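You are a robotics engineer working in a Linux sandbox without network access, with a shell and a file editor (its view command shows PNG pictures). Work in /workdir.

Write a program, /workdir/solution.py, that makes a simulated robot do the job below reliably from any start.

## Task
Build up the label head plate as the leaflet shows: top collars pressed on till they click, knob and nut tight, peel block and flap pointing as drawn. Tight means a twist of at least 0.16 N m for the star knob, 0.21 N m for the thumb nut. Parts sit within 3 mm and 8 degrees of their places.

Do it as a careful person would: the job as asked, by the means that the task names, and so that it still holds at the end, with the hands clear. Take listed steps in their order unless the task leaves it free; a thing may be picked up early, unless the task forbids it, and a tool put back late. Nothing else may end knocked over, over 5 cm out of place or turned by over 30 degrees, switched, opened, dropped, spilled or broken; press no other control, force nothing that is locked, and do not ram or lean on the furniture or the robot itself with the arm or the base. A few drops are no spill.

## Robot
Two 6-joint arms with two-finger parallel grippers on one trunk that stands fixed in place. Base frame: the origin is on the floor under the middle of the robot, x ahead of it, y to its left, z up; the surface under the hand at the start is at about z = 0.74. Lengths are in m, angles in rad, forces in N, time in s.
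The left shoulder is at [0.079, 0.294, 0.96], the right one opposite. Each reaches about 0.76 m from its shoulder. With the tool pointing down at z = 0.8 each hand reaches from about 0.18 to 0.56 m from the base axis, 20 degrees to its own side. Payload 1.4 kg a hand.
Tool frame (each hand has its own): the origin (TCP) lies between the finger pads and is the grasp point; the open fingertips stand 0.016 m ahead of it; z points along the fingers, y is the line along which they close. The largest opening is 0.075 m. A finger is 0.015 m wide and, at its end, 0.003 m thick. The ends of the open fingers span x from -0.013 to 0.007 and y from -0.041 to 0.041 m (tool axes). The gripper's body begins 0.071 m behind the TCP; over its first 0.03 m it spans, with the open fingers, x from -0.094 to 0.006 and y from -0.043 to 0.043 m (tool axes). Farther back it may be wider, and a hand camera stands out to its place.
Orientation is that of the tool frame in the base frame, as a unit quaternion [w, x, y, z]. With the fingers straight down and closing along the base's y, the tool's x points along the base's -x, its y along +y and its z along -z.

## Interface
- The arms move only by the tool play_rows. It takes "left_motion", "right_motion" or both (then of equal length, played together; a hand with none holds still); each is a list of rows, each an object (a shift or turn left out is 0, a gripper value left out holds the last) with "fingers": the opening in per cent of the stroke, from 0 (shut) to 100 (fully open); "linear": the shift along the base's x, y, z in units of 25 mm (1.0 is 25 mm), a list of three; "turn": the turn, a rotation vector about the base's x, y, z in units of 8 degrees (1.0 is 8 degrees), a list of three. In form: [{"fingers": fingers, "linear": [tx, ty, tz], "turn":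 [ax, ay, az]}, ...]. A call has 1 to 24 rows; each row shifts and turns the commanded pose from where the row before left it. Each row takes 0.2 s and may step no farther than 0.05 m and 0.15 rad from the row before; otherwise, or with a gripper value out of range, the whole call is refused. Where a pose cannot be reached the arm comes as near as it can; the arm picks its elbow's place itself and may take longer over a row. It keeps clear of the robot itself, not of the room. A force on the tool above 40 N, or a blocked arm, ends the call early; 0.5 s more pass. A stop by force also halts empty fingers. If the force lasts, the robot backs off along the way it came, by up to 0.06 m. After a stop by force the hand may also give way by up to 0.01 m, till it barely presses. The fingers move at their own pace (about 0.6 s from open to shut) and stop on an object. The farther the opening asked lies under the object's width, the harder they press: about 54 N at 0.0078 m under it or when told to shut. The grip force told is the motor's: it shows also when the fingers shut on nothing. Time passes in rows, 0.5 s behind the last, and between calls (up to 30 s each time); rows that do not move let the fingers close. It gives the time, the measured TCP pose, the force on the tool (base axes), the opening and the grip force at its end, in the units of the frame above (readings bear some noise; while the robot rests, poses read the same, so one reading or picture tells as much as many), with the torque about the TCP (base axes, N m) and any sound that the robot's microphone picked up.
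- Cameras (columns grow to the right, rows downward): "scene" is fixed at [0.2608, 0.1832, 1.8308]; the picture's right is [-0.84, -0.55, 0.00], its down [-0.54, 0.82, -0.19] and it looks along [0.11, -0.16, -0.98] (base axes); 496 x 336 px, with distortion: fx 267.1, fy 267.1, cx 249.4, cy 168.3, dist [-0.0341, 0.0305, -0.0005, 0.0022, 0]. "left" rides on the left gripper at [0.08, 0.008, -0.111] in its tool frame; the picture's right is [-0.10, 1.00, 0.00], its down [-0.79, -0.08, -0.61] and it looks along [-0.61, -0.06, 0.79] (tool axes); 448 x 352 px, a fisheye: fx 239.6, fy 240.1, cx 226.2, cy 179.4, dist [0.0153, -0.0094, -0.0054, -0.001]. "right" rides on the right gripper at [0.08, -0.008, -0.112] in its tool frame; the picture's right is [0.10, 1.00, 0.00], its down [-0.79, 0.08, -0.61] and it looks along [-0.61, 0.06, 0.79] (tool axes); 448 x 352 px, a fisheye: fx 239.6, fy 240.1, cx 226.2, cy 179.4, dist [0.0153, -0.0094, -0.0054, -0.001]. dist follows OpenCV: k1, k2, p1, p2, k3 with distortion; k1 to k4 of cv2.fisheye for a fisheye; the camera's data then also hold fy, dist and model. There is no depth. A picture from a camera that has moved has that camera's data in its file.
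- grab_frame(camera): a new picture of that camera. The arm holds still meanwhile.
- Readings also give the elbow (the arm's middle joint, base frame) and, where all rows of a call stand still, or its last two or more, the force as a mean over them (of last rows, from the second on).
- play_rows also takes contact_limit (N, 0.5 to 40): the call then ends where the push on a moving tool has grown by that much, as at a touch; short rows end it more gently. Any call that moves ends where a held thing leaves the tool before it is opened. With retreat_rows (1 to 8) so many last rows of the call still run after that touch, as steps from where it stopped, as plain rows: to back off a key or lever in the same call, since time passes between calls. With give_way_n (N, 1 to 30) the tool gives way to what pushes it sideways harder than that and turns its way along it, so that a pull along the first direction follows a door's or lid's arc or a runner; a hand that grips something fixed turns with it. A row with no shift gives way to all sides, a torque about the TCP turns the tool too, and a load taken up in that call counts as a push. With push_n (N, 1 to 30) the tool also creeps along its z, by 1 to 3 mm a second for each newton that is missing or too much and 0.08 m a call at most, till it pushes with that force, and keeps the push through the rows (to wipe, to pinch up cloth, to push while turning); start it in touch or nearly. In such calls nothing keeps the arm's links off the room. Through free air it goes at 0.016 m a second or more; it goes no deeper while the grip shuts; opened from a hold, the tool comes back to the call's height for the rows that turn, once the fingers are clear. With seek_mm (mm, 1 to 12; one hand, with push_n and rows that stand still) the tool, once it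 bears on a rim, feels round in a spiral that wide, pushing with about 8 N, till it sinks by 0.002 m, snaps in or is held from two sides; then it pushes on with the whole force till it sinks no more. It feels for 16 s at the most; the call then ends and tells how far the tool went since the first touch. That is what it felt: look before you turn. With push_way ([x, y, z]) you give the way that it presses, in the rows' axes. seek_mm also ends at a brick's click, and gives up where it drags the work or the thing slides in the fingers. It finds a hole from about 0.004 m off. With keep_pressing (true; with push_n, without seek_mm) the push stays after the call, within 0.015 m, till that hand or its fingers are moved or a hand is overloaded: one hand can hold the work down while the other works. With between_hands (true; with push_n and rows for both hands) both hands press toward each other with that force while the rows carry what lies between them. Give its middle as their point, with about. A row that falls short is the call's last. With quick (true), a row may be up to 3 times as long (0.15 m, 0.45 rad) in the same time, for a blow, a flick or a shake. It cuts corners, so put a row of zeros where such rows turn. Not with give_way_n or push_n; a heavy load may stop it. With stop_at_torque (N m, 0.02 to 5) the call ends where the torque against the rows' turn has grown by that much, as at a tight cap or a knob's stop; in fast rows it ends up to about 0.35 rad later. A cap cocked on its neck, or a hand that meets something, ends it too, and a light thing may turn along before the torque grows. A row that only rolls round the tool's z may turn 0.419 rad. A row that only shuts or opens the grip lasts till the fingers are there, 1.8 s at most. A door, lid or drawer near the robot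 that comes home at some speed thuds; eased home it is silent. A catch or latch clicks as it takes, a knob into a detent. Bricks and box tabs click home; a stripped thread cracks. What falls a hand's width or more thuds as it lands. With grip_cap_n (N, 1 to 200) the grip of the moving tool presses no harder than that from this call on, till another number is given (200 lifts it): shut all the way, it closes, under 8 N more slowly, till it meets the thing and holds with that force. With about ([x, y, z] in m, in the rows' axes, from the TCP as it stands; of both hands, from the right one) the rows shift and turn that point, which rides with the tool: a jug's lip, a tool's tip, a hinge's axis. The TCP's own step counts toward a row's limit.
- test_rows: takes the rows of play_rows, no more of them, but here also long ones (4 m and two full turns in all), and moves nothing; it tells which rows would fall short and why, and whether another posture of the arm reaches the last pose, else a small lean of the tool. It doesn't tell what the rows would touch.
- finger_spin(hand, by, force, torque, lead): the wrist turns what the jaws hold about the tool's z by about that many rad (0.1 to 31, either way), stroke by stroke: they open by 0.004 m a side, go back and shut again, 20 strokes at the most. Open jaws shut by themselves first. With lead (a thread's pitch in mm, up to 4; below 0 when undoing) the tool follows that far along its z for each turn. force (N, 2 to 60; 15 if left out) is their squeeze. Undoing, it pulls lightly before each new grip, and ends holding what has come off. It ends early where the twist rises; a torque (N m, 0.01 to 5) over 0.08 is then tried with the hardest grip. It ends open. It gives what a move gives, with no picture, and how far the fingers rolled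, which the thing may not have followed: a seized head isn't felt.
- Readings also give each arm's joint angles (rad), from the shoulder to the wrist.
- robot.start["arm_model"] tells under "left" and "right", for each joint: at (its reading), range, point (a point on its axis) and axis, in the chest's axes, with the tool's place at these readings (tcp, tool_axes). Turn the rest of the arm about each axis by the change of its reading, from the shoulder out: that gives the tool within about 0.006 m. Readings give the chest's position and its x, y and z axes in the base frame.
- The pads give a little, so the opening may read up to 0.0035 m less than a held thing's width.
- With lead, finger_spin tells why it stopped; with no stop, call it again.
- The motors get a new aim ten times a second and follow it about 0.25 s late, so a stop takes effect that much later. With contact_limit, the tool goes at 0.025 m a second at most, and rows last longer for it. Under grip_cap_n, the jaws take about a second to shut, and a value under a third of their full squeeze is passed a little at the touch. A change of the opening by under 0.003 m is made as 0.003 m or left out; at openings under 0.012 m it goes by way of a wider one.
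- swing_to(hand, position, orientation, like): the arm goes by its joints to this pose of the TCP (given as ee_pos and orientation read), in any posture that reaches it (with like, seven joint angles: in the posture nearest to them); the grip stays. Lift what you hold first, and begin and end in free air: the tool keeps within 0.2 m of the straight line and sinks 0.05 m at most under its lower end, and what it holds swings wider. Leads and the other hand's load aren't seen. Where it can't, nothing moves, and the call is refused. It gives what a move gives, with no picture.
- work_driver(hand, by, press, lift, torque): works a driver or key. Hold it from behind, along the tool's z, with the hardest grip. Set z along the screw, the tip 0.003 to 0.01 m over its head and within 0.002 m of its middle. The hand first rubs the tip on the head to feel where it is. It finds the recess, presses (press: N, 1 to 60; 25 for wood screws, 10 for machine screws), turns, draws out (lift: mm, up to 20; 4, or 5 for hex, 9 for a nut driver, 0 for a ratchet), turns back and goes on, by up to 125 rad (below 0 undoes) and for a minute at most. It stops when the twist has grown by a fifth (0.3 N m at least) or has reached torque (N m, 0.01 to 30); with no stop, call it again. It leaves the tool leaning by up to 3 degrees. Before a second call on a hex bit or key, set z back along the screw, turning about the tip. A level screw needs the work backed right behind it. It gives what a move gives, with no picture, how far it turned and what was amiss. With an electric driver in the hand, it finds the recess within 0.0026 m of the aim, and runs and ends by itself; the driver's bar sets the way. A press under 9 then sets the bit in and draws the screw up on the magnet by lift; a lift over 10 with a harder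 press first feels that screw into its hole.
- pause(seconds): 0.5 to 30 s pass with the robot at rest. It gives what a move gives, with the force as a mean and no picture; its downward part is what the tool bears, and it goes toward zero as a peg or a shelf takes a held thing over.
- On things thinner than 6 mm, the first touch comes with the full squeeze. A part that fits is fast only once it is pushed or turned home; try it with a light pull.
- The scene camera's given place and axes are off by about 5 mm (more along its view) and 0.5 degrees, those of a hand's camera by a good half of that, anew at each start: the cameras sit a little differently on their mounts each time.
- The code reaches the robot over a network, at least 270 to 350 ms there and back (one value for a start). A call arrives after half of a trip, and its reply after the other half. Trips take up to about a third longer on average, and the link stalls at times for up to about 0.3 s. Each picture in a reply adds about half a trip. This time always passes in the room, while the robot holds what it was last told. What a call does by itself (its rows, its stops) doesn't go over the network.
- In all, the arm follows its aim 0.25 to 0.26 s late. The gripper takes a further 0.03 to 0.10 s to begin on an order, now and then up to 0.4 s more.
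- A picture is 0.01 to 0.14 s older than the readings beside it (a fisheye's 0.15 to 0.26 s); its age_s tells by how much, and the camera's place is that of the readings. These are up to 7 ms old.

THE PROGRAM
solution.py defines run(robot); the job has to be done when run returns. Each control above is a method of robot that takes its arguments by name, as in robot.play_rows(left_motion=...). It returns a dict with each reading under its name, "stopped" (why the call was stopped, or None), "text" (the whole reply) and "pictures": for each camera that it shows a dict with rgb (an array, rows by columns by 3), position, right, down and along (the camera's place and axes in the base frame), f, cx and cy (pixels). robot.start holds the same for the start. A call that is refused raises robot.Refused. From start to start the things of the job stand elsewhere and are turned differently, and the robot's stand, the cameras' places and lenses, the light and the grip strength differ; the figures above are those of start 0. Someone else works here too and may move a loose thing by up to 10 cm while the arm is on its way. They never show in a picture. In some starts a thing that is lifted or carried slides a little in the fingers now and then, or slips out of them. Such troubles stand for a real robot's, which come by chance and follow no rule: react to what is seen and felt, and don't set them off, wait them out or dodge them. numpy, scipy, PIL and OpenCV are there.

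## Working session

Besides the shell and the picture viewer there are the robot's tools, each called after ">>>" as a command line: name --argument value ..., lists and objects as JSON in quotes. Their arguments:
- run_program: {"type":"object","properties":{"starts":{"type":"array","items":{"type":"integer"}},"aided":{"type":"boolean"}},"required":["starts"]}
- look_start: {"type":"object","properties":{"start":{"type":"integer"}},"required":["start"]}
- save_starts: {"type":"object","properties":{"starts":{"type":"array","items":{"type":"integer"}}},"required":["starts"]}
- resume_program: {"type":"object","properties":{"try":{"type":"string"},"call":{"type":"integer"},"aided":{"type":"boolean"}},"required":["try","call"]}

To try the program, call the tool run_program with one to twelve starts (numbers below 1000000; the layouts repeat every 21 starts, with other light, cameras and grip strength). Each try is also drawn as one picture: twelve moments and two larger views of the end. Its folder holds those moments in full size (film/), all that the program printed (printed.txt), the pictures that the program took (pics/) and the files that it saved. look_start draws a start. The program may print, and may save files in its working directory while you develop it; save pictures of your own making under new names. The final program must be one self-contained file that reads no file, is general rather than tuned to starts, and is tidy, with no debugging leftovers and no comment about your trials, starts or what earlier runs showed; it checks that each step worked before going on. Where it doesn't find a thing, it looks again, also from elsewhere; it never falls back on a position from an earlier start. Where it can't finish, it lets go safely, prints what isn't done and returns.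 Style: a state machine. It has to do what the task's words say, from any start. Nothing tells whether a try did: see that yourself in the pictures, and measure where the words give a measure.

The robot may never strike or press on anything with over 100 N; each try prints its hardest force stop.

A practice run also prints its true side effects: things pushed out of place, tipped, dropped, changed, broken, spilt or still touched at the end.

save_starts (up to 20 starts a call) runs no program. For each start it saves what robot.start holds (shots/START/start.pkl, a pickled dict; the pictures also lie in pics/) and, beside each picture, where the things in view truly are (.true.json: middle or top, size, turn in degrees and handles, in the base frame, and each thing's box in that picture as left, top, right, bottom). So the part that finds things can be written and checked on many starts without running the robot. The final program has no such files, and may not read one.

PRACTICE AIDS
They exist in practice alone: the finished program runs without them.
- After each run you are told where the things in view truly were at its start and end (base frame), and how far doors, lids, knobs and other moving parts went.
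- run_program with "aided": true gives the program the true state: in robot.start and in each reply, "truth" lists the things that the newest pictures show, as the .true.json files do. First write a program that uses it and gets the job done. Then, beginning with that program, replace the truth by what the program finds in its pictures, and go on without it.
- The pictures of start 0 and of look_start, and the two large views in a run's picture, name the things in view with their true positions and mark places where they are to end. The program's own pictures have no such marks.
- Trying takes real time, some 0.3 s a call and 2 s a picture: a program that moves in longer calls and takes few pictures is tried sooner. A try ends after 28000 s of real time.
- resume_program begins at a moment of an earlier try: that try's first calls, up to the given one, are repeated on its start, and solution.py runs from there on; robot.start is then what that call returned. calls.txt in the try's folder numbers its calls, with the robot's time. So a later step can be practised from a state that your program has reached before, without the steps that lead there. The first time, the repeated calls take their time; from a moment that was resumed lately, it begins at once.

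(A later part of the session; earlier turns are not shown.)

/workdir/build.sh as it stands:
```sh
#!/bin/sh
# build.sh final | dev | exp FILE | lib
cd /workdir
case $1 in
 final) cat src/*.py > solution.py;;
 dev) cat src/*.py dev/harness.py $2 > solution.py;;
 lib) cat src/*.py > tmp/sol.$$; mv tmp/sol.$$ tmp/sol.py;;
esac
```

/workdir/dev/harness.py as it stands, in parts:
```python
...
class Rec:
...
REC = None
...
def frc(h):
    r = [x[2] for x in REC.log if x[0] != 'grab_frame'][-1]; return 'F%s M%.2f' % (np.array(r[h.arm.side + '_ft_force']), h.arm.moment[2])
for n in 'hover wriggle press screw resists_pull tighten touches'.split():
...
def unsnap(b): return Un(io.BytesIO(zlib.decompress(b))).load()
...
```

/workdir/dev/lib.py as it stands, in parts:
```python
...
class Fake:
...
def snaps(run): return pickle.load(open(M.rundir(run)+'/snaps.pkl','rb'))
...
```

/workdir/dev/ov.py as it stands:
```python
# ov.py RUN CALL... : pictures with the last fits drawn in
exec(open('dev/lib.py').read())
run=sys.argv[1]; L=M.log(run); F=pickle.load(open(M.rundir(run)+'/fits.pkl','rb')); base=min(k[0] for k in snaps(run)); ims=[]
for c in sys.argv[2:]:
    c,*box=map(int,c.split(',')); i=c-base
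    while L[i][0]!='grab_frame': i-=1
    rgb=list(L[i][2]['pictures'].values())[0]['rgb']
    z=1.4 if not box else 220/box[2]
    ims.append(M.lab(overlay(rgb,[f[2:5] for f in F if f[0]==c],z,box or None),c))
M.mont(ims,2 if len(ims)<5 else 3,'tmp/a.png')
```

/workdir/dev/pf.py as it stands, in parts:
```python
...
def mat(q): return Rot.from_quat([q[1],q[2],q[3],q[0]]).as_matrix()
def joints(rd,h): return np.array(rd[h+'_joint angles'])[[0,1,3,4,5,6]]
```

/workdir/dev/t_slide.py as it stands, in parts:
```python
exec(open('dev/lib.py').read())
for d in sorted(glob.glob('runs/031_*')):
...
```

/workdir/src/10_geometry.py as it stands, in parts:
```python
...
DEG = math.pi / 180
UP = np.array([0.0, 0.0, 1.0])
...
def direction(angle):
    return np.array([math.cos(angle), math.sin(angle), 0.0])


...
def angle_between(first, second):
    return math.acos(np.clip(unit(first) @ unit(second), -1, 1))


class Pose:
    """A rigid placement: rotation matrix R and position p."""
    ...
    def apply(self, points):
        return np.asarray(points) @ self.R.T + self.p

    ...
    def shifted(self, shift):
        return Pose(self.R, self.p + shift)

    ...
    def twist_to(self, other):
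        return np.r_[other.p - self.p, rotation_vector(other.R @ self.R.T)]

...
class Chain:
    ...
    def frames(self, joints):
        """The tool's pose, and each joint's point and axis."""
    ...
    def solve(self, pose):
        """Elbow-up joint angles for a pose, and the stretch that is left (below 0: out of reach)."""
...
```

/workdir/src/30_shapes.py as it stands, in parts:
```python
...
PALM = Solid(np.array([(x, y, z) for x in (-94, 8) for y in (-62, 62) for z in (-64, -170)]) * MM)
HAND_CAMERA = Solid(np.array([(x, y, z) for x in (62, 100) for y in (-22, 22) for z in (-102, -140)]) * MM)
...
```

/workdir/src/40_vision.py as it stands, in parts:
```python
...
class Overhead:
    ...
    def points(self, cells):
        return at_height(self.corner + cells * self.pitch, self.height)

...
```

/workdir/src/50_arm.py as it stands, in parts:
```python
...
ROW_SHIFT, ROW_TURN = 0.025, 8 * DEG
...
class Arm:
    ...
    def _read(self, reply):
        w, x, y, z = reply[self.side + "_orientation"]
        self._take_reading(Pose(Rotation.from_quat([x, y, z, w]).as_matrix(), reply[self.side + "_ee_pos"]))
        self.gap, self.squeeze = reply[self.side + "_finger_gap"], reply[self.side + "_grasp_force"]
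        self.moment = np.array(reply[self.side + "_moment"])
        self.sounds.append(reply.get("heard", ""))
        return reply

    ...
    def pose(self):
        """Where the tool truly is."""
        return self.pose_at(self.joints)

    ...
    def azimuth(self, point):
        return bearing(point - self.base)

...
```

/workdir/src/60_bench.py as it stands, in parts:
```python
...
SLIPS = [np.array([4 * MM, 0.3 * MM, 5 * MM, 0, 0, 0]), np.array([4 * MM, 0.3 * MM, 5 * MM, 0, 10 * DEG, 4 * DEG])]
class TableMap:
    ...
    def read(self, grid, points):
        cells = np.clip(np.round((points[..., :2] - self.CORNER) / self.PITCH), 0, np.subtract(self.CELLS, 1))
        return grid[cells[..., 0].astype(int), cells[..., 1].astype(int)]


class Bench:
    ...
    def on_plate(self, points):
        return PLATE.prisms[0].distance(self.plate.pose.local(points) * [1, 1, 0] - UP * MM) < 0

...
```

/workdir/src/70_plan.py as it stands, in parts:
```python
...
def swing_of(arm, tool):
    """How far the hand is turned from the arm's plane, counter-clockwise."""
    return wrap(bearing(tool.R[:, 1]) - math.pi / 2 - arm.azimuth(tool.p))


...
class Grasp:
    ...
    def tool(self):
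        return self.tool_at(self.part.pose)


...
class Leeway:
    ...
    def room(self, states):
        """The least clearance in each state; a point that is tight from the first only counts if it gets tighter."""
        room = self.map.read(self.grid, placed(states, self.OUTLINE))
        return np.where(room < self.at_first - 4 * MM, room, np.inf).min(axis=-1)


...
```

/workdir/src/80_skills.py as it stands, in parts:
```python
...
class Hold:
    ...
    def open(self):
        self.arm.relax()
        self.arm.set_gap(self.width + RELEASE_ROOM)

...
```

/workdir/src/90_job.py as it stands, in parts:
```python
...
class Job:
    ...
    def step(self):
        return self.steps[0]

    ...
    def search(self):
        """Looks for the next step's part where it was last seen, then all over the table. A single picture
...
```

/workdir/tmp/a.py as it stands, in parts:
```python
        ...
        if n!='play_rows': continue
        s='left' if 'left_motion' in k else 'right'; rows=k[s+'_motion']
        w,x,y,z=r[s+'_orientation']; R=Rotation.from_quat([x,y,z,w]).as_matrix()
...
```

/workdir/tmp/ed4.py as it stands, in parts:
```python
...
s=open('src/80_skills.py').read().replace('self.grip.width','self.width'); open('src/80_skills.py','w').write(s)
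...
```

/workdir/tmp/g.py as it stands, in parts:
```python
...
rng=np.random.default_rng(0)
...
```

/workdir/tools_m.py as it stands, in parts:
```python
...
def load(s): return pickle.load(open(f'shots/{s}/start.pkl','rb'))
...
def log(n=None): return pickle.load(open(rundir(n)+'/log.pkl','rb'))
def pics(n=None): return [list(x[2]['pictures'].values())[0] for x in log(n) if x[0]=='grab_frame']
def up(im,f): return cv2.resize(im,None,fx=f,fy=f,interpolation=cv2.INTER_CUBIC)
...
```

View /workdir/tmp/a.png

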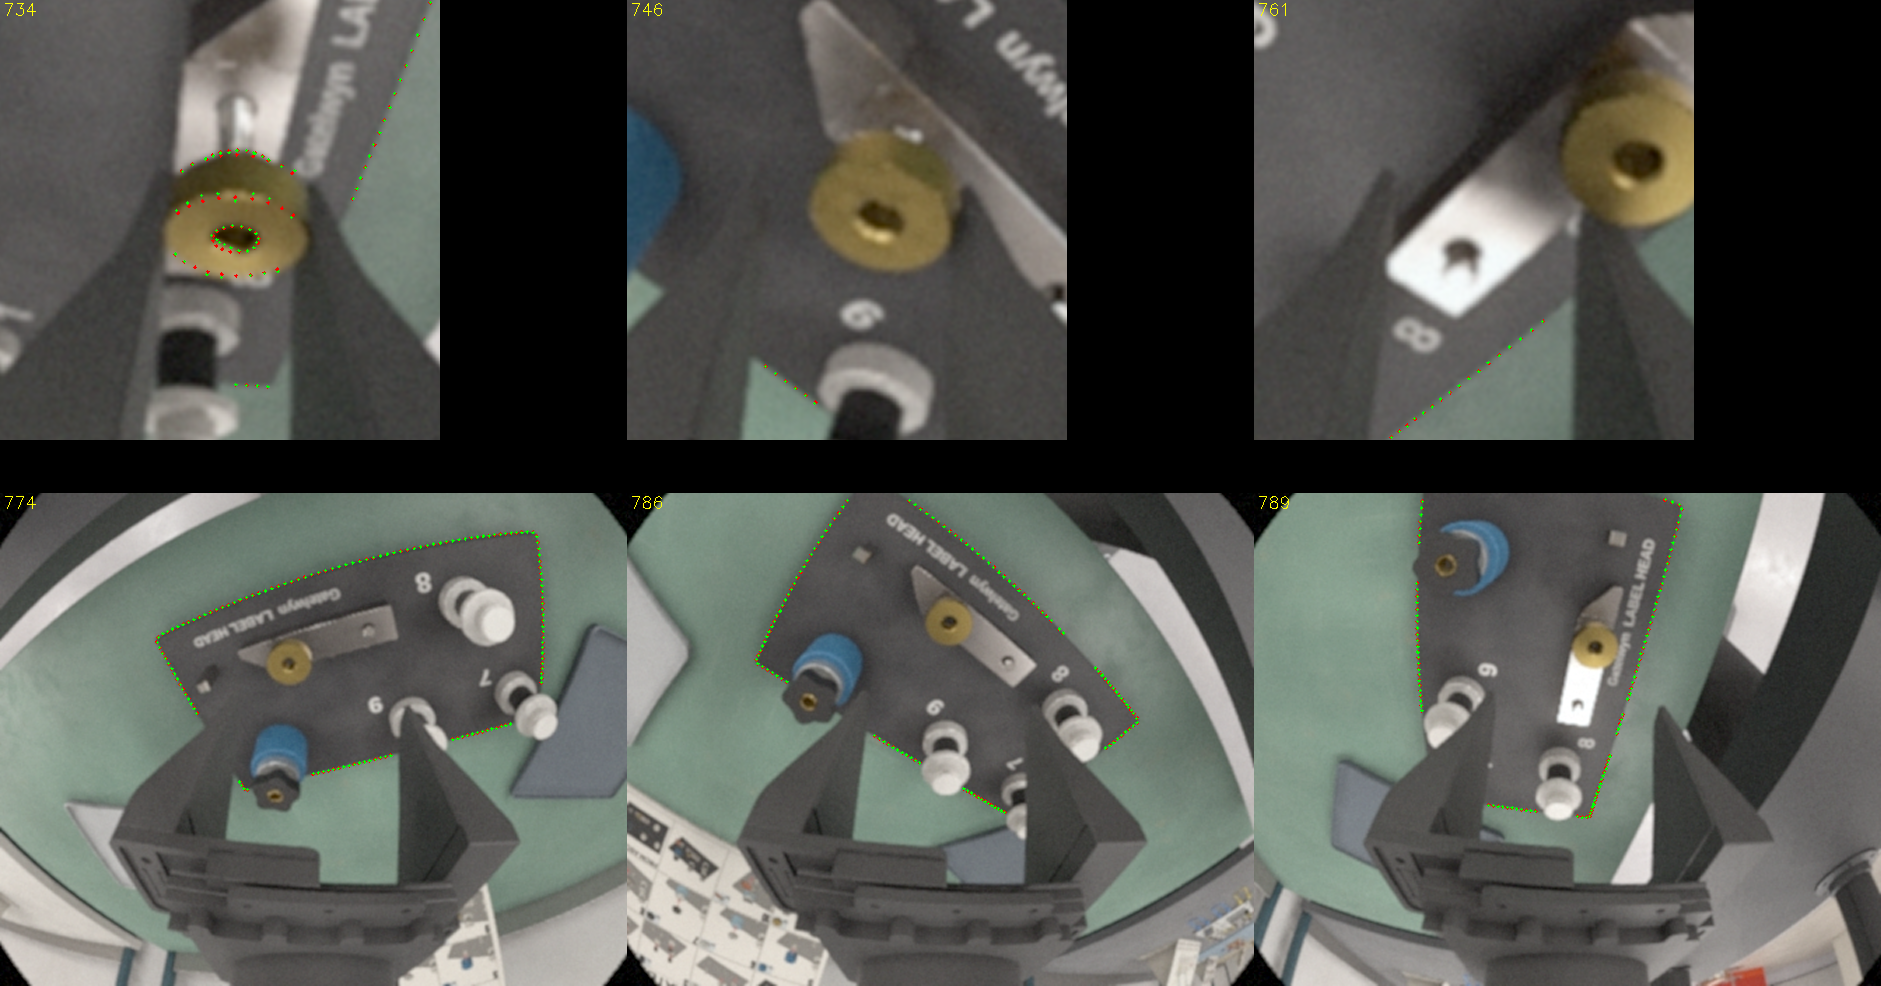

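```bash
cd /workdir && cat > dev/calls.py <<'EOF'
exec(open('dev/lib.py').read())
run=sys.argv[1]; a,b=map(int,sys.argv[2:4]); L=M.log(run); base=min(k[0] for k in snaps(run))
for i in range(a,b+1):
    n,k,r=L[i-base]
    if n=='grab_frame': continue
    side='left' if 'left_motion' in k else 'right'; rows=k.get(side+'_motion',[])
    lin=np.sum([x['linear'] for x in rows],0)*25; tr=np.sum([x['turn'] for x in rows],0)*8
    print(i,len(rows),'f%s'%[round(x['fingers']*.75) for x in rows if 'fingers' in x],lin.round(0),tr.round(0),'->',(np.array(r[side+'_ee_pos'])*1e3).round(0),(np.array(r[side+'_joint angles'])[[0,1,3,4,5,6]]/DEG).round(0),'F',np.round(r[side+'_ft_force'],0),'M',r[side+'_moment'],'g%.1f'%(r[side+'_finger_gap']*1e3),(r['stopped'] or '')[:140])
    if len(sys.argv)>4: print('    ',r['text'][:int(sys.argv[4])].replace('\n',' '))
EOF
python dev/calls.py 31_18 736 763; python - <<'EOF'
import sys; sys.path[:0]=['/workdir']
import tools_m as M
L=M.log('31_18')
for i in (742,743,747,749,750): print(i,L[i][2]['text'][:330].replace('\n',' '))
EOF
```

```text
736 2 f[] [0. 0. 0.] [0. 0. 0.] -> [ 279. -157.  799.] [ 28.   9. 140.  19.  71. -53.] F [-0. -1.  2.] M [-0.01, 0.03, -0.03] g26.3 
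737 24 f[] [ 3.  8. -4.] [  -1.    1. -125.] -> [ 282. -153.  798.] [ 37.  11. 137.  27. 110.  78.] F [-6. -6.  6.] M [0.3, -0.11, 0.04] g26.3 
738 8 f[] [ 1.  0. -0.] [ -0.   0. -15.] -> [ 282. -153.  798.] [ 37.  14. 133.  33. 111.  94.] F [-2. -2.  4.] M [-0.03, -0.01, 0.03] g26.3 
739 10 f[] [ 0. -2. 20.] [-1. -0.  4.] -> [ 281. -154.  799.] [ 37.  14. 133.  34. 111.  92.] F [  0.   1. -15.] M [0.08, -0.22, -0.11] g26.3 
740 9 f[] [ -0.   0. -15.] [ 0.  0. -0.] -> [ 282. -154.  798.] [ 37.  14. 134.  33. 111.  91.] F [ 1.  2. -0.] M [0.18, -0.16, -0.07] g26.3 
741 2 f[] [-0. -0.  0.] [-0.  0.  2.] -> [ 282. -153.  798.] [ 37.  13. 134.  32. 111.  89.] F [-3. -3.  1.] M [0.23, -0.38, -0.06] g26.3 
742 2 f[38] [-0.  0.  0.] [-0.  0. -0.] -> [ 282. -154.  798.] [ 37.  13. 134.  32. 111.  89.] F [ 1.  3. -0.] M [-0.02, 0.02, -0.09] g38.2 
743 24 f[] [-2. -2.  2.] [-21.   5. 123.] -> [ 281. -154.  799.] [ 39.   9. 140.  19. 111.  53.] F [ 1. -1.  0.] M [0.02, 0.0, -0.07] g38.2 
744 16 f[] [ 1. -0.  1.] [-13.  10.  47.] -> [ 283. -153.  801.] [ 42.  13. 135.  21. 105.   7.] F [-1. -2.  0.] M [0.03, -0.05, -0.02] g38.2 
747 12 f[] [-1. -1. -0.] [-3.  5. 26.] -> [ 282. -154.  801.] [ 42.  13. 135.  21.  99. -19.] F [ 1. -0. -0.] M [0.01, -0.03, -0.01] g38.2 
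748 2 f[0] [-0.  0. -0.] [ 0.  0. -0.] -> [ 279. -152.  800.] [ 42.  13. 135.  21.  98. -19.] F [1. 2. 0.] M [0.06, 0.11, -0.04] g27.8 
749 24 f[] [ 1.  2. -1.] [ -3.   5. -93.] -> [ 283. -154.  800.] [ 30.  23. 121.  43.  97.  62.] F [ 1. -2. -1.] M [0.51, -0.25, 0.05] g27.3 
750 18 f[] [ 2. -1. -0.] [ -1.   1. -69.] -> [ 284. -160.  799.] [ 22.  18. 129.  43.  88. 117.] F [-0.  2.  0.] M [-0.26, -0.33, 0.07] g27.3 
751 3 f[] [-0.  0. -0.] [-0.  0. -2.] -> [ 284. -160.  799.] [ 22.  18. 129.  43.  88. 117.] F [-1.  2.  0.] M [-0.2, -0.35, 0.06] g27.3 
752 3 f[] [-0.  0. -0.] [-0.  0. -2.] -> [ 284. -160.  799.] [ 22.  18. 129.  43.  87. 117.] F [ 0.  3. -0.] M [-0.22, -0.08, 0.1] g27.3 
753 3 f[] [-0.  0. -0.] [-0.  0. -2.] -> [ 284. -160.  799.] [ 22.  18. 129.  43.  87. 117.] F [-1.  2. -0.] M [-0.22, -0.39, 0.04] g27.3 
754 3 f[] [-0.  0. -0.] [-0.  0. -2.] -> [ 284. -160.  799.] [ 21.  18. 129.  43.  87. 117.] F [-1.  4. -0.] M [-0.19, -0.36, 0.03] g27.3 
755 8 f[] [ 1. -6. -1.] [ -4.  10. -28.] -> [ 284. -161.  799.] [ 21.  18. 130.  43.  86. 117.] F [-8.  2. -0.] M [-0.24, -0.51, 0.06] g27.3 
756 2 f[38] [-0.  0. -0.] [-0.  0.  0.] -> [ 286. -163.  799.] [ 20.  18. 130.  43.  86. 117.] F [-2. -0. -0.] M [0.01, -0.01, 0.05] g38.2 
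757 24 f[] [2. 6. 1.] [  1.   7. 115.] -> [ 294. -154.  799.] [ 35.  29. 114.  44. 100.  19.] F [ 3.  2. -1.] M [-0.04, 0.06, -0.05] g38.2 
758 24 f[] [-6. -2.  1.] [  8.  12. 100.] -> [ 289. -130.  799.] [ 43.  15. 132.  28.  86. -76.] F [-2.  7. -2.] M [0.0, -0.16, -0.16] g38.2 
759 1 f[] [0. 0. 0.] [0. 0. 0.] -> [ 289. -130.  799.] [ 43.  15. 132.  28.  86. -76.] F [-2.  7.  0.] M [-0.01, -0.15, -0.14] g38.2 
762 7 f[] [ -2. -11.   0.] [-2.  0.  0.] -> [ 288. -131.  799.] [ 43.  15. 132.  28.  86. -77.] F [-3. 10. -2.] M [-0.07, -0.19, -0.19] g38.0 
763 2 f[0] [-0.  0. -0.] [0. 0. 0.] -> [ 278. -140.  798.] [ 42.  15. 132.  31.  85. -77.] F [-3.  9.  0.] M [0.01, 0.03, -0.09] g0.0 
742 t: 1638.3 left_ee_pos: [0.1734, 0.5497, 0.9543] left_orientation: [-0.013, -0.522, 0.852, 0.015] left_ft_force: [0.4, -1.2, -0.3] left_moment: [0.0, -0.08, 0.02] left_finger_gap: 0.033 left_grasp_force: 0.1 left_joint angles: [-1.117, 0.185, 0.0, 1.726, 1.236, 1.611, -0.017] left_elbow: [0.09, 0.3619, 1.2188] right_ee_pos: [0.28
743 t: 1641.6 left_ee_pos: [0.1734, 0.5497, 0.9543] left_orientation: [-0.013, -0.522, 0.852, 0.015] left_ft_force: [0.5, 0.0, -0.2] left_moment: [0.0, 0.05, 0.05] left_finger_gap: 0.033 left_grasp_force: 0.1 left_joint angles: [-1.117, 0.185, 0.0, 1.726, 1.236, 1.611, -0.017] left_elbow: [0.0901, 0.362, 1.22] right_ee_pos: [0.2813,
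747 t: 1650.0 left_ee_pos: [0.1734, 0.5497, 0.9543] left_orientation: [-0.013, -0.522, 0.852, 0.015] left_ft_force: [0.3, 0.4, 0.1] left_mean force: [-0.08, -0.08, 0.04] left_moment: [0.03, -0.03, -0.01] left_finger_gap: 0.033 left_grasp_force: 0.1 left_joint angles: [-1.117, 0.185, 0.0, 1.726, 1.236, 1.611, -0.017] left_elbow: [0.0
749 t: 1657.5 left_ee_pos: [0.1734, 0.5497, 0.9543] left_orientation: [-0.013, -0.522, 0.852, 0.015] left_ft_force: [0.4, 0.3, -0.1] left_moment: [0.05, -0.03, 0.01] left_finger_gap: 0.033 left_grasp_force: 0.0 left_joint angles: [-1.117, 0.185, 0.0, 1.726, 1.236, 1.611, -0.017] left_elbow: [0.0901, 0.362, 1.22] right_ee_pos: [0.283
750 t: 1662.0 left_ee_pos: [0.1734, 0.5497, 0.9544] left_orientation: [-0.013, -0.522, 0.852, 0.015] left_ft_force: [0.1, 0.2, 0.1] left_mean force: [0.06, 0.21, 0.06] left_moment: [0.02, 0.0, 0.01] left_finger_gap: 0.033 left_grasp_force: 0.0 left_joint angles: [-1.117, 0.185, 0.0, 1.726, 1.236, 1.611, -0.017] left_elbow: [0.0901, 
```

```bash
cd /workdir && python - <<'EOF'
import sys; sys.path[:0]=['/workdir']
import tools_m as M, re, glob, collections
L=M.log('31_18')
for i in (743,744,747,750,758): 
    t=L[i][2]['text']; print(i,t[t.index('right_elbow'):].replace('\n',' ')[:900]); 
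print(L[743][2].keys())
EOF
```

```text
743 right_elbow: [0.1081, -0.2608, 1.2211] right hand out of reach, approached as far as the arm can: row 12 (row 12: the arm would meet the robot's body; short by 0.001 m and 0.105 rad) right joints allow a turn about the tool's z of: [1.047, -2.618] chest position: [-0.0003, -0.0, 0.9599] chest axes: [[1.0, 0.0, 0.0], [0.0, 1.0, 0.0], [0.0, 0.0, 1.0]]
744 right_elbow: [0.12, -0.247, 1.2169] right joints allow a turn about the tool's z of: [2.094, -1.92] chest position: [-0.0003, -0.0, 0.9599] chest axes: [[1.0, 0.0, 0.0], [0.0, 1.0, 0.0], [0.0, 0.0, 1.0]]
747 right_elbow: [0.12, -0.246, 1.2172] right joints allow a turn about the tool's z of: [2.618, -1.745] chest position: [-0.0003, -0.0, 0.9599] chest axes: [[1.0, 0.0, 0.0], [0.0, 1.0, 0.0], [0.0, 0.0, 1.0]]
750 right_elbow: [0.1541, -0.2609, 1.211] right joints allow a turn about the tool's z of: [0.0, -4.363] chest position: [-0.0003, -0.0, 0.9599] chest axes: [[1.0, 0.0, 0.0], [0.0, 1.0, 0.0], [0.0, 0.0, 1.0]]
758 right_elbow: [0.126, -0.2391, 1.215] right joints allow a turn about the tool's z of: [3.665, -0.698] chest position: [-0.0003, 0.0001, 0.9599] chest axes: [[1.0, 0.0, 0.0], [0.0, 1.0, -0.0001], [0.0, 0.0001, 1.0]]
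dict_keys(['stopped', 'text', 't', 'left_ee_pos', 'left_orientation', 'left_ft_force', 'left_moment', 'left_finger_gap', 'left_grasp_force', 'left_joint angles', 'left_elbow', 'right_ee_pos', 'right_orientation', 'right_ft_force', 'right_moment', 'right_finger_gap', 'right_grasp_force', 'right_joint angles', 'right_elbow', 'right hand out of reach, approached as far as the arm can', "right joints allow a turn about the tool's z of", 'chest position', 'chest axes', 'truth', 'pictures'])
```

```bash
cd /workdir && cat > dev/short.py <<'EOF'
exec(open('dev/lib.py').read())
for pat in sys.argv[1:]:
  for d in sorted(glob.glob('runs/%03d_start*'%int(pat))):
    L=pickle.load(open(d+'/log.pkl','rb')); S=sorted(pickle.load(open(d+'/snaps.pkl','rb')),key=lambda k:k[0])
    for i,(n,k,r) in enumerate(L):
        for key in r:
            if 'reach' in key:
                side=key.split()[0]; st=[s for s in S if s[0]<i][-1][1] if S and S[0][0]<i else ''
                print(d[5:],i,st,side,len(k.get(side+'_motion',[])),(np.array(r[side+'_ee_pos'])*1e3).round(),(np.array(r[side+'_joint angles'])[[0,1,3,4,5,6]]/DEG).round(0),str(r[key])[:150])
EOF
python dev/short.py 27 29 31
```

```text
027_start8 96 ARRANGE right 7 [262. -38. 792.] [ 52.  32. 108.  37.  89.  -1.] row 2 (row 2: the arm would meet the robot's body; short by 0.004 m and 0.017 rad)
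029_start10 637 CHOOSE right 2 [271. 140. 755.] [  61.   47.  128.  -45.   66. -107.] row 1 (row 1: the arm can't take that pose from this posture; short by 0.0 m and 0.07 rad)
029_start10 667 CHOOSE left 13 [258. 114. 781.] [ 13.  29. 143.  -5.  40.  18.] row 5 (row 5: the arm would meet the robot's body; short by 0.009 m and 0.0 rad)
029_start10 701 CHOOSE left 24 [280. 177. 849.] [  3.  43. 104.  87.  64. 112.] row 2 (row 2: joint 4 at its end (1 is at the shoulder); short by 0.005 m and 0.0 rad)
029_start10 702 CHOOSE left 20 [281. 176. 849.] [  5.  43. 103.  87.  66. 109.] row 2 (row 2: joint 4 at its end (1 is at the shoulder); short by 0.003 m and 0.105 rad)
029_start10 726 CHOOSE left 22 [246.  98. 860.] [29. 39. 96. 85. 75. 95.] row 7 (row 7: joint 4 at its end (1 is at the shoulder); short by 0.003 m and 0.052 rad)
029_start10 732 CHOOSE left 11 [247. 100. 867.] [28. 40. 95. 87. 73. 92.] row 9 (row 9: joint 4 at its end (1 is at the shoulder); short by 0.006 m and 0.0 rad)
029_start10 765 CHOOSE right 2 [289. 142. 755.] [  61.   47.  126.  -42.   71. -107.] row 1 (row 1: the arm can't take that pose from this posture; short by 0.0 m and 0.07 rad)
029_start10 861 CHOOSE left 18 [468. 319. 863.] [ 1. 58. 48. 85. 98. -5.] row 4 (row 4: joint 4 at its end (1 is at the shoulder); short by 0.009 m and 0.087 rad)
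029_start10 866 CHOOSE left 12 [452. 310. 846.] [ 2. 60. 51. 85. 97. -7.] row 9 (row 9: joint 4 at its end (1 is at the shoulder); short by 0.012 m and 0.0 rad)
029_start10 1021 CHOOSE right 24 [ 433. -240.  878.] [ 4. 53. 56. 88. 86. 25.] row 17 (row 17: joint 4 at its end (1 is at the shoulder); short by 0.021 m and 0.052 rad)
029_start2 501 CHOOSE right 24 [ 343. -591.  851.] [-62.  62.  57.  87.  60.  57.] row 2 (row 2: joint 4 at its end (1 is at the shoulder); short by 0.011 m and 0.0 rad)
029_start2 505 CHOOSE right 24 [ 342. -589.  856.] [-62.  61.  57.  88.  60.  58.] row 2 (row 2: joint 4 at its end (1 is at the shoulder); short by 0.006 m and 0.0 rad)
029_start2 509 CHOOSE right 24 [ 348. -592.  868.] [-56.  22. 109.  38.  78. 117.] row 14 (row 14: joint 6 at its end (1 is at the shoulder); short by 0.001 m and 0.052 rad)
029_start9 442 LIFT right 21 [ 542. -208.  872.] [ 18.  67.  28.  87.  96. -67.] row 6 (row 6: joint 4 at its end (1 is at the shoulder); short by 0.013 m and 0.07 rad)
029_start9 446 LOST right 13 [ 540. -208.  878.] [ 18.  65.  29.  87.  96. -67.] row 3 (row 3: joint 4 at its end (1 is at the shoulder); short by 0.007 m and 0.035 rad)
029_start9 560 CHOOSE right 24 [ 308. -220.  850.] [ -3.  41.  99.  87.  71. 109.] row 2 (row 2: joint 4 at its end (1 is at the shoulder); short by 0.007 m and 0.0 rad)
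029_start9 564 CHOOSE right 24 [ 315. -226.  854.] [ -1.  41.  96.  88.  78. 103.] row 2 (row 2: joint 4 at its end (1 is at the shoulder); short by 0.004 m and 0.0 rad)
029_start9 565 CHOOSE right 11 [ 316. -225.  855.] [ 1. 41. 94. 88. 81. 99.] row 3 (row 3: joint 4 at its end (1 is at the shoulder); short by 0.003 m and 0.035 rad)
029_start9 568 CHOOSE right 20 [ 316. -225.  855.] [ 1. 41. 94. 88. 81. 99.] row 2 (row 2: joint 4 at its end (1 is at the shoulder); short by 0.004 m and 0.0 rad)
029_start9 571 CHOOSE right 24 [ 315. -225.  858.] [ 1. 40. 94. 88. 81. 99.] row 2 (row 2: joint 4 at its end (1 is at the shoulder); short by 0.004 m and 0.0 rad)
029_start9 572 CHOOSE right 15 [ 316. -224.  859.] [ 3. 40. 93. 88. 83. 96.] row 2 (row 2: joint 4 at its end (1 is at the shoulder); short by 0.004 m and 0.087 rad)
029_start9 619 CHOOSE right 24 [ 316. -204.  844.] [  0.  44.  96.  87.  70. 107.] row 2 (row 2: joint 4 at its end (1 is at the shoulder); short by 0.015 m and 0.0 rad)
029_start9 620 CHOOSE right 22 [ 316. -205.  845.] [  1.  44.  95.  88.  73. 103.] row 2 (row 2: joint 4 at its end (1 is at the shoulder); short by 0.004 m and 0.122 rad)
029_start9 623 CHOOSE right 24 [ 314. -205.  848.] [  1.  44.  95.  88.  73. 103.] row 2 (row 2: joint 4 at its end (1 is at the shoulder); short by 0.008 m and 0.0 rad)
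029_start9 624 CHOOSE right 18 [ 314. -203.  848.] [  2.  44.  94.  88.  74. 101.] row 1 (row 1: joint 4 at its end (1 is at the shoulder); short by 0.003 m and 0.052 rad)
029_start9 627 CHOOSE right 24 [ 314. -203.  848.] [  2.  44.  94.  88.  74. 101.] row 2 (row 2: joint 4 at its end (1 is at the shoulder); short by 0.004 m and 0.0 rad)
029_start9 628 CHOOSE right 17 [ 310. -204.  847.] [ 3. 44. 94. 88. 77. 98.] row 2 (row 2: joint 4 at its end (1 is at the shoulder); short by 0.003 m and 0.105 rad)
029_start9 631 CHOOSE right 24 [ 310. -204.  850.] [ 4. 43. 94. 88. 77. 98.] row 2 (row 2: joint 4 at its end (1 is at the shoulder); short by 0.007 m and 0.0 rad)
029_start9 632 CHOOSE right 13 [ 311. -204.  851.] [ 5. 43. 93. 88. 79. 96.] row 2 (row 2: joint 4 at its end (1 is at the shoulder); short by 0.004 m and 0.07 rad)
029_start9 787 CHOOSE left 16 [417. 244. 850.] [ 6. 56. 58. 86. 87. 11.] row 3 (row 3: joint 4 at its end (1 is at the shoulder); short by 0.011 m and 0.0 rad)
029_start9 790 CHOOSE left 22 [416. 244. 856.] [ 6. 55. 59. 86. 87. 11.] row 2 (row 2: joint 4 at its end (1 is at the shoulder); short by 0.006 m and 0.0 rad)
031_start18 722 ENGAGE right 24 [ 279. -153.  798.] [ 34.   5. 146.   8.  94.  16.] row 15 (row 15: the arm would meet the robot's body; short by 0.001 m and 0.122 rad)
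031_start18 723 ENGAGE right 8 [ 279. -153.  798.] [ 34.   5. 146.   8.  94.  16.] row 1 (row 1: the arm would meet the robot's body; short by 0.001 m and 0.07 rad)
031_start18 743 REGRIP right 24 [ 281. -154.  799.] [ 39.   9. 140.  19. 111.  53.] row 12 (row 12: the arm would meet the robot's body; short by 0.001 m and 0.105 rad)
031_start18 755 TIGHTEN right 8 [ 284. -161.  799.] [ 21.  18. 130.  43.  86. 117.] row 2 (row 2: joint 6 at its end (1 is at the shoulder); short by 0.001 m and 0.052 rad)
031_start19 799 SET_DOWN right 14 [309. -26. 812.] [ 56.  26. 114.  31. 122.  76.] row 4 (row 4: the arm would meet the robot's body; short by 0.01 m and 0.0 rad)
```

```bash
cd /workdir
cat > dev/e_body.py <<'EOF'
def main(r):
    b = Bench(r); rng = np.random.default_rng(1); out = []
    for n in range(900):
        arm = b.arms[n % 2]
        for _ in range(200):
            p = np.array([0.36, -arm.inward * rng.uniform(-0.2, 0.42), rng.uniform(0.745, 0.9)])
            q = p - [0.1, 0, 0]
            t = Pose.tool(p, arm.azimuth(q) + rng.uniform(-110, 110) * DEG, rng.choice([0, rng.uniform(-30, 48)]) * DEG)
            if all(arm.chain.solve(x)[1] > 0.01 and arm.chain.room(arm.chain.solve(x)[0]) > 4 * DEG for x in (t, t.shifted([-.1, 0, 0]), t.shifted([-.16, 0, 0]))): break
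        mid = Pose.tool([0.40, p[1] * .5 + arm.reading.p[1] * .5, 0.9], arm.azimuth(p), 0)
        tw = [arm.reading.twist_to(mid), mid.twist_to(t)] + [np.r_[-0.009, 0, 0, 0, 0, 0]] * 22
        rows = [{"linear": (x[:3] / ROW_SHIFT).tolist(), "turn": (x[3:] / ROW_TURN).tolist()} for x in tw]
        try: rep = r.r.test_rows(**{arm.side + '_motion': rows})
        except Exception as e: print(e); continue
        out.append((arm.side, t.R, t.p, rep['text']))
        if n < 3: print(rep['text'][:700])
    pickle.dump(out, open('body.pkl', 'wb'))
EOF
./build.sh dev dev/e_body.py
```

```text
(no output)
```

>>> run_program --starts '[0]' --aided true

```text
start 0: the program ran to its end; ended at 309 s after 900 calls; force stops 0; side effects: none; picture: runs/032_start0/film.png
truly, at the start (base frame, m): label head plate middle [0.523, 0.032, 0.774], turned -94.0 degrees; flat collar middle [0.472, 0.449, 0.75], turned -114.0 degrees; guide roller middle [0.534, 0.421, 0.757], turned -114.0 degrees; flat collar middle [0.445, 0.388, 0.75], turned -114.0 degrees; guide roller middle [0.507, 0.36, 0.757], turned -114.0 degrees; flat collar middle [0.418, 0.328, 0.75], turned -114.0 degrees; guide roller middle [0.48, 0.3, 0.757], turned -114.0 degrees; drive roller middle [0.523, -0.222, 0.761], turned -99.0 degrees; clamp disc middle [0.513, -0.287, 0.748], turned -99.0 degrees; peel block middle [0.585, -0.268, 0.753], turned -99.0 degrees; wipe-down flap middle [0.651, -0.269, 0.757], turned -99.0 degrees; clip-on collar middle [0.596, 0.392, 0.753], turned -24.0 degrees; clip-on collar middle [0.569, 0.332, 0.753], turned -24.0 degrees; clip-on collar middle [0.542, 0.272, 0.753], turned -24.0 degrees; star knob middle [0.503, -0.348, 0.753],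 turned -9.0 degrees; thumb nut middle [0.632, -0.373, 0.752], turned -9.0 degrees
truly, at the end (base frame, m): label head plate middle [0.523, 0.032, 0.774], turned -94.0 degrees; flat collar middle [0.472, 0.449, 0.75], turned -114.0 degrees; guide roller middle [0.534, 0.421, 0.757], turned -114.0 degrees; flat collar middle [0.445, 0.388, 0.75], turned -114.0 degrees; guide roller middle [0.507, 0.36, 0.757], turned -114.0 degrees; flat collar middle [0.418, 0.328, 0.75], turned -114.0 degrees; guide roller middle [0.48, 0.3, 0.757], turned -114.0 degrees; drive roller middle [0.523, -0.222, 0.761], turned -99.0 degrees; clamp disc middle [0.513, -0.287, 0.748], turned -99.0 degrees; peel block middle [0.585, -0.268, 0.753], turned -99.0 degrees; wipe-down flap middle [0.651, -0.269, 0.757], turned -99.0 degrees; clip-on collar middle [0.596, 0.392, 0.753], turned -24.0 degrees; clip-on collar middle [0.569, 0.332, 0.753], turned -24.0 degrees; clip-on collar middle [0.542, 0.272, 0.753], turned -24.0 degrees; star knob middle [0.503, -0.348, 0.753], turned -9.0 degrees; thumb nut middle [0.632, -0.373, 0.752], turned -9.0 degrees
every row is in reach
left hand would fall short: row 20, 21, 22, 23, 24 (row 20: the arm would meet the robot's body; short by 0.007 m and 0.0 rad; no clear posture reaches the last pose from here; it does with the tool turned by [-0.087, 0.244, 0.0] rad about the base axes)
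right hand would fall short: row 21, 22, 23, 24 (row 21: the arm would meet the robot's body; short by 0.006 m and 0.0 rad; no clear posture reaches the last pose from here)
calls 1 pics 0 t 0 real 252
```

```bash
cd /workdir && cat > dev/t_body.py <<'EOF'
exec(open('dev/lib.py').read())
import re
from scipy.optimize import least_squares
D=pickle.load(open('runs/032_start0/body.pkl','rb')); L=M.log('32_0'); b=Bench(Fake(L[0][2])); A={a.side:a for a in b.arms}
B=[];F=[];why=collections.Counter()
for side,R,p,t in D:
    m=re.search(r'\(row (\d+): ([^;]*); short by ([\d.]+) m and ([\d.]+)',t)
    if not m: F.append((side,Pose(R,p-[.198,0,0]))); why['free']+=1; continue
    k=int(m.group(1)); why[m.group(2)]+=1
    if k<=2: why['early']+=1; continue
    x=Pose(R,p-[.009*(k-2),0,0])
    if 'body' in m.group(2): B.append((side,x.shifted([min(.009,float(m.group(3))),0,0])))
    else: F.append((side,x.shifted([.009,0,0])))
print(why,len(B),len(F))
def feats(side,t):
    a=A[side]; j=a.chain.solve(t)[0]; _,P,ax=a.chain.frames(j); return j,P,ax
if __name__=='__main__':
    rows=[]
    for side,t in B:
        j,P,ax=feats(side,t); s=-A[side].inward
        rows.append([t.apply(PALM.corners)[:,0].min(),t.apply(HAND_CAMERA.corners)[:,0].min(),P[3][0],P[4][0],t.p[0],s*t.p[1],t.p[2],s*P[3][1],P[3][2],angle_between(t.R[:,2],-UP)/DEG/1e3,s*swing_of(A[side],t)/DEG/1e3])
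    rows=np.array(rows)*1e3
    print('palm cam P3x P4x tx ty tz P3y P3z tilt swing'); print(np.percentile(rows,[0,5,25,50,75,95,100],axis=0).round())
    print(rows[np.argsort(-rows[:,0])][:25].round())
    a=A['right']; print(a.chain.points.round(3),a.chain.tool.p,a.chain.tool.R,a.chain.wrist_in_tool)
EOF
python dev/t_body.py
```

```text
Counter({"the arm would meet the robot's body": 771, 'free': 73, 'the arm would meet the other arm': 55, 'early': 46, 'joint 6 at its end (1 is at the shoulder)': 1}) 771 83
palm cam P3x P4x tx ty tz P3y P3z tilt swing
[[  33.   -1.   88.   93.  165. -184.  745. -145.  950.    0. -113.]
 [ 106.   70.  170.  199.  179.  -53.  752.  -59.  988.    0.  -99.]
 [ 145.  103.  215.  245.  198.   50.  779.   40. 1015.    0.  -55.]
 [ 160.  140.  232.  261.  211.  173.  814.  164. 1049.    0.    3.]
 [ 165.  192.  243.  276.  225.  301.  851.  299. 1086.   16.   63.]
 [ 187.  283.  281.  305.  274.  395.  875.  409. 1116.   36.   99.]
 [ 234.  328.  337.  338.  320.  420.  900.  518. 1140.   48.  117.]]
[[ 234.  159.  271.  328.  297.  240.  760.  246. 1003.   17.    7.]
 [ 233.  159.  259.  316.  305.  190.  748.  202.  988.   22.   24.]
 [ 229.  149.  294.  317.  251.  -12.  751.  -22.  991.    0.   46.]
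 [ 229.  160.  270.  301.  310.  -23.  780.   -9. 1021.   25.   54.]
 [ 229.  148.  293.  327.  250.  173.  752.  164.  992.    0.   21.]
 [ 221.  156.  270.  313.  300.  118.  757.  125. 1000.   21.   49.]
 [ 218.  155.  264.  306.  305.  103.  750.  111.  991.   24.   50.]
 [ 218.  156.  261.  318.  301.  231.  756.  233.  998.   21.   32.]
 [ 213.  156.  265.  293.  311.  -34.  789.  -32. 1029.   28.   65.]
 [ 210.  156.  276.  302.  297.   -6.  771.   -8. 1015.   21.   75.]
 [ 209.  155.  257.  294.  311.   68.  746.   72.  984.   29.   57.]
 [ 207.  150.  249.  308.  297.  353.  773.  354. 1013.   23.  -30.]
 [ 207.  150.  250.  303.  297.  140.  759.  164.  997.   23.   16.]
 [ 207.  144.  282.  321.  243.  290.  752.  310.  992.    0.   31.]
 [ 207.  146.  253.  296.  293.   77.  787.  101. 1027.   23.   29.]
 [ 201.  155.  262.  293.  306.   61.  749.   54.  989.   28.   67.]
 [ 199.  114.  259.  299.  216.  305.  869.  298. 1110.    0.  -11.]
 [ 198.  108.  256.  293.  207.  250.  802.  248. 1041.    1.   16.]
 [ 197.  153.  276.  309.  243.  129.  746.  157.  986.    0.   84.]
 [ 196.  114.  247.  294.  232.  269.  884.  268. 1128.    7.    4.]
 [ 196.  151.  244.  270.  314. -184.  761. -140.  990.   35.   47.]
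 [ 196.  152.  276.  299.  242.  -11.  751.   17.  991.    0.  100.]
 [ 196.  146.  337.  338.  189.  250.  807.  278.  998.   29.   37.]
 [ 195.  124.  266.  305.  225.  312.  844.  328. 1084.    0.   17.]
 [ 193.  114.  259.  296.  216.  237.  832.  227. 1072.    0.    8.]]
[[ 0.06 -0.3   0.92]
 [ 0.08 -0.31  0.96]
 [ 0.1  -0.32  1.22]
 [ 0.32 -0.43  1.23]
 [ 0.36 -0.45  1.16]
 [ 0.32 -0.44  1.12]] [ 0.28 -0.44  0.99] [[-1.    0.01  0.01]
 [ 0.01  1.   -0.02]
 [-0.01 -0.02 -1.  ]] [-0.04 -0.   -0.17]
```

```bash
cd /workdir && cat > dev/t_body2.py <<'EOF'
__name__='x'; exec(open('dev/t_body.py').read())
from scipy.optimize import minimize
R=np.array([t.R for s,t in B]); P=np.array([t.p for s,t in B]); W=np.array([feats(s,t)[1][3:5] for s,t in B]); sg=np.array([-A[s].inward for s,t in B])
def boxd(q,c):  # box: x<c0, |y|<c1, z<c2
    d=np.stack([q[...,0]-c[0],np.abs(q[...,1])-c[1],q[...,2]-c[2]],-1); return np.linalg.norm(np.maximum(d,0),axis=-1)+np.minimum(d.max(-1),0)
def model(v,parts=False):
    S=v[:20].reshape(5,4); pts=[np.einsum('nij,nj->ni',R,np.c_[np.full(len(R),s[0]),sg*s[1],np.full(len(R),s[2])])+P for s in S]+[W[:,0],W[:,1]]
    rad=list(S[:,3])+list(v[20:22])
    d=np.array([[boxd(q,c)-r for q,r in zip(pts,rad)] for c in (v[22:25],v[25:28])])
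    return d if parts else d.min((0,1))
best=None
for seed in range(12):
    rng=np.random.default_rng(seed)
    v0=np.r_[.08,0,-.12,.02, -.06,.04,-.1,.03, -.06,-.04,-.1,.03, -.04,0,-.17,.04, 0,0,0,.02, .04,.04, .15,.3,.9, .1,.2,1.3]+rng.normal(0,.01,28)
    r=least_squares(lambda v:np.r_[model(v)*1e3,(v-v0)*10],v0,loss='soft_l1',f_scale=2)
    if best is None or r.cost<best.cost: best=r
v=best.x; print((v[:20].reshape(5,4)*1e3).round(),(v[20:]*1e3).round()); e=model(v)*1e3; print(np.percentile(e,[0,1,5,25,50,75,95,99,100]))
d=model(v,True).reshape(14,-1); print(np.bincount(d.argmin(0),minlength=14).reshape(2,7))
EOF
python dev/t_body2.py
```

```text
Counter({"the arm would meet the robot's body": 771, 'free': 73, 'the arm would meet the other arm': 55, 'early': 46, 'joint 6 at its end (1 is at the shoulder)': 1}) 771 83
[[  93.    7. -123.   29.]
 [ -43.    0.  -82.   94.]
 [  -3.  -33.   -3.   37.]
 [  -7.   33. -149.   69.]
 [  -2.   33.    5.   35.]] [ 103.   43.  144.  413.  852.   18.  246. 1302.]
[-32.36 -19.19  -9.95  -3.05  -0.02   3.74  11.04  33.33  76.65]
[[ 61 348 191   4 162   0   0]
 [  0   0   0   0   0   5   0]]
```

```bash
cd /workdir && cat > dev/t_body3.py <<'EOF'
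__name__='x'; exec(open('dev/t_body.py').read())
X=np.array([[t.apply(PALM.corners)[:,0].min(),t.apply(HAND_CAMERA.corners)[:,0].min(),t.p[0],t.p[2],t.apply(HAND_CAMERA.corners)[:,2].min()] for s,t in B])*1e3
for a in (165,170,175,180,185,190):
    for c in (150,160,165):
        m=np.maximum(a-X[:,0],c-X[:,1]); low=X[:,3]<830
        print(a,c,'missed',(m<0).sum(),'worst',m.min().round(),'median loss',np.median(m[low]).round())
m=np.maximum(175-X[:,0],163-X[:,1]); print(X[m<0].round())
EOF
python dev/t_body3.py
```

```text
Counter({"the arm would meet the robot's body": 771, 'free': 73, 'the arm would meet the other arm': 55, 'early': 46, 'joint 6 at its end (1 is at the shoulder)': 1}) 771 83
165 150 missed 78 worst -11.0 median loss 13.0
165 160 missed 52 worst -3.0 median loss 18.0
165 165 missed 47 worst -3.0 median loss 21.0
170 150 missed 23 worst -10.0 median loss 16.0
170 160 missed 3 worst -1.0 median loss 21.0
170 165 missed 0 worst 2.0 median loss 23.0
175 150 missed 19 worst -10.0 median loss 18.0
175 160 missed 1 worst -1.0 median loss 23.0
175 165 missed 0 worst 4.0 median loss 26.0
180 150 missed 16 worst -10.0 median loss 22.0
180 160 missed 0 worst 0.0 median loss 26.0
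180 165 missed 0 worst 4.0 median loss 28.0
185 150 missed 16 worst -10.0 median loss 26.0
185 160 missed 0 worst 0.0 median loss 28.0
185 165 missed 0 worst 5.0 median loss 31.0
190 150 missed 16 worst -10.0 median loss 30.0
190 160 missed 0 worst 0.0 median loss 32.0
190 165 missed 0 worst 5.0 median loss 33.0
[]
```

```bash
cd /workdir && cat > dev/t_bias.py <<'EOF'
exec(open('dev/lib.py').read())
R=collections.defaultdict(list)
for pat in sys.argv[1:]:
  for d in sorted(glob.glob('runs/%03d_start*'%int(pat))):
    L=pickle.load(open(d+'/log.pkl','rb')); REC=Rec(Fake(L[0][2])); S=pickle.load(open(d+'/snaps.pkl','rb')); K=list(S)
    for a,key in zip(K,K[1:]):
        if a[1]!='SEAT' or key[1] not in('RELEASE','PRESS','ENGAGE'): continue
        job=unsnap(S[key])[0]; h=job.hold; pl=job.bench.plate.pose
        e=h.part.pose.apply(h.grip.point*[1,1,0])-(pl@h.step.on_plate(h.step.rest,h.yaw)).apply(h.grip.point*[1,1,0])
        y=h.arm.pose.R[:,1]*[1,1,0]; x=np.cross(y,-UP); az=direction(h.arm.azimuth(h.part.pose.p)); s=-h.arm.inward
        R[h.part.shape.name].append([e@x*1e3,e@y*1e3,e[2]*1e3,e@az*1e3,e@np.cross(UP,az)*1e3,s,h.attempts,angle_between(h.arm.pose.R[:,2],-UP)/DEG])
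np.set_printoptions(precision=1)
for k,v in R.items():
    v=np.array(v); print('%-15s n%d'%(k,len(v)),'tool xyz mean',v[:,:3].mean(0),'sd',v[:,:3].std(0),'| radial,tang',v[:,3:5].mean(0),v[:,3:5].std(0),'att',v[:,6].mean().round(2))
v=np.vstack([np.array(v) for v in R.values()])
for s in(-1,1): w=v[v[:,5]==s]; print(s,len(w),w[:,:5].mean(0),w[:,:5].std(0))
EOF
python dev/t_bias.py 27 31
```

```text
flat collar     n30 tool xyz mean [-0.2  0.1  0.4] sd [0.6 0.4 0.6] | radial,tang [0.2 0.1] [0.6 0.4] att 1.07
guide roller    n30 tool xyz mean [-0.9  0.1 -0.5] sd [0.7 0.4 0.5] | radial,tang [1.  0.1] [0.6 0.4] att 1.03
clip-on collar  n30 tool xyz mean [0.3 0.4 0.5] sd [0.7 0.5 0.5] | radial,tang [-0.3  0.4] [0.7 0.5] att 1.0
drive roller    n10 tool xyz mean [-0.3 -0.  -0.5] sd [0.6 0.3 0.3] | radial,tang [ 0.2 -0. ] [0.6 0.4] att 1.2
clamp disc      n10 tool xyz mean [-0.8  0.4 -0.4] sd [0.4 0.4 0.4] | radial,tang [0.8 0.4] [0.4 0.4] att 1.1
star knob       n9 tool xyz mean [-0.2  0.1 -0.5] sd [0.4 0.8 0.8] | radial,tang [0.  0.3] [0.7 0.6] att 1.0
peel block      n9 tool xyz mean [-0.1  0.3  0.7] sd [0.7 0.5 0.8] | radial,tang [-0.2  0.1] [0.4 0.8] att 1.89
thumb nut       n9 tool xyz mean [-0.5  0.5  0.4] sd [0.7 0.8 0.6] | radial,tang [-0.1  0.7] [0.8 0.8] att 1.22
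flap            n6 tool xyz mean [-0.8 -0.1  0.6] sd [0.6 0.7 1.6] | radial,tang [ 0.3 -0.4] [0.7 0.9] att 1.33
-1 76 [-0.3  0.3  0.1  0.1  0.3] [0.8 0.6 0.9 0.8 0.7]
1 67 [-0.4  0.1  0.1  0.4  0.1] [0.8 0.5 0.7 0.8 0.5]
```

```bash
cd /workdir && python dev/ov.py 31_15 862,226,150,70 866,226,150,70 874,226,150,70 912,226,150,70 914,226,150,70 918,226,150,70
```

```text
(no output)
```

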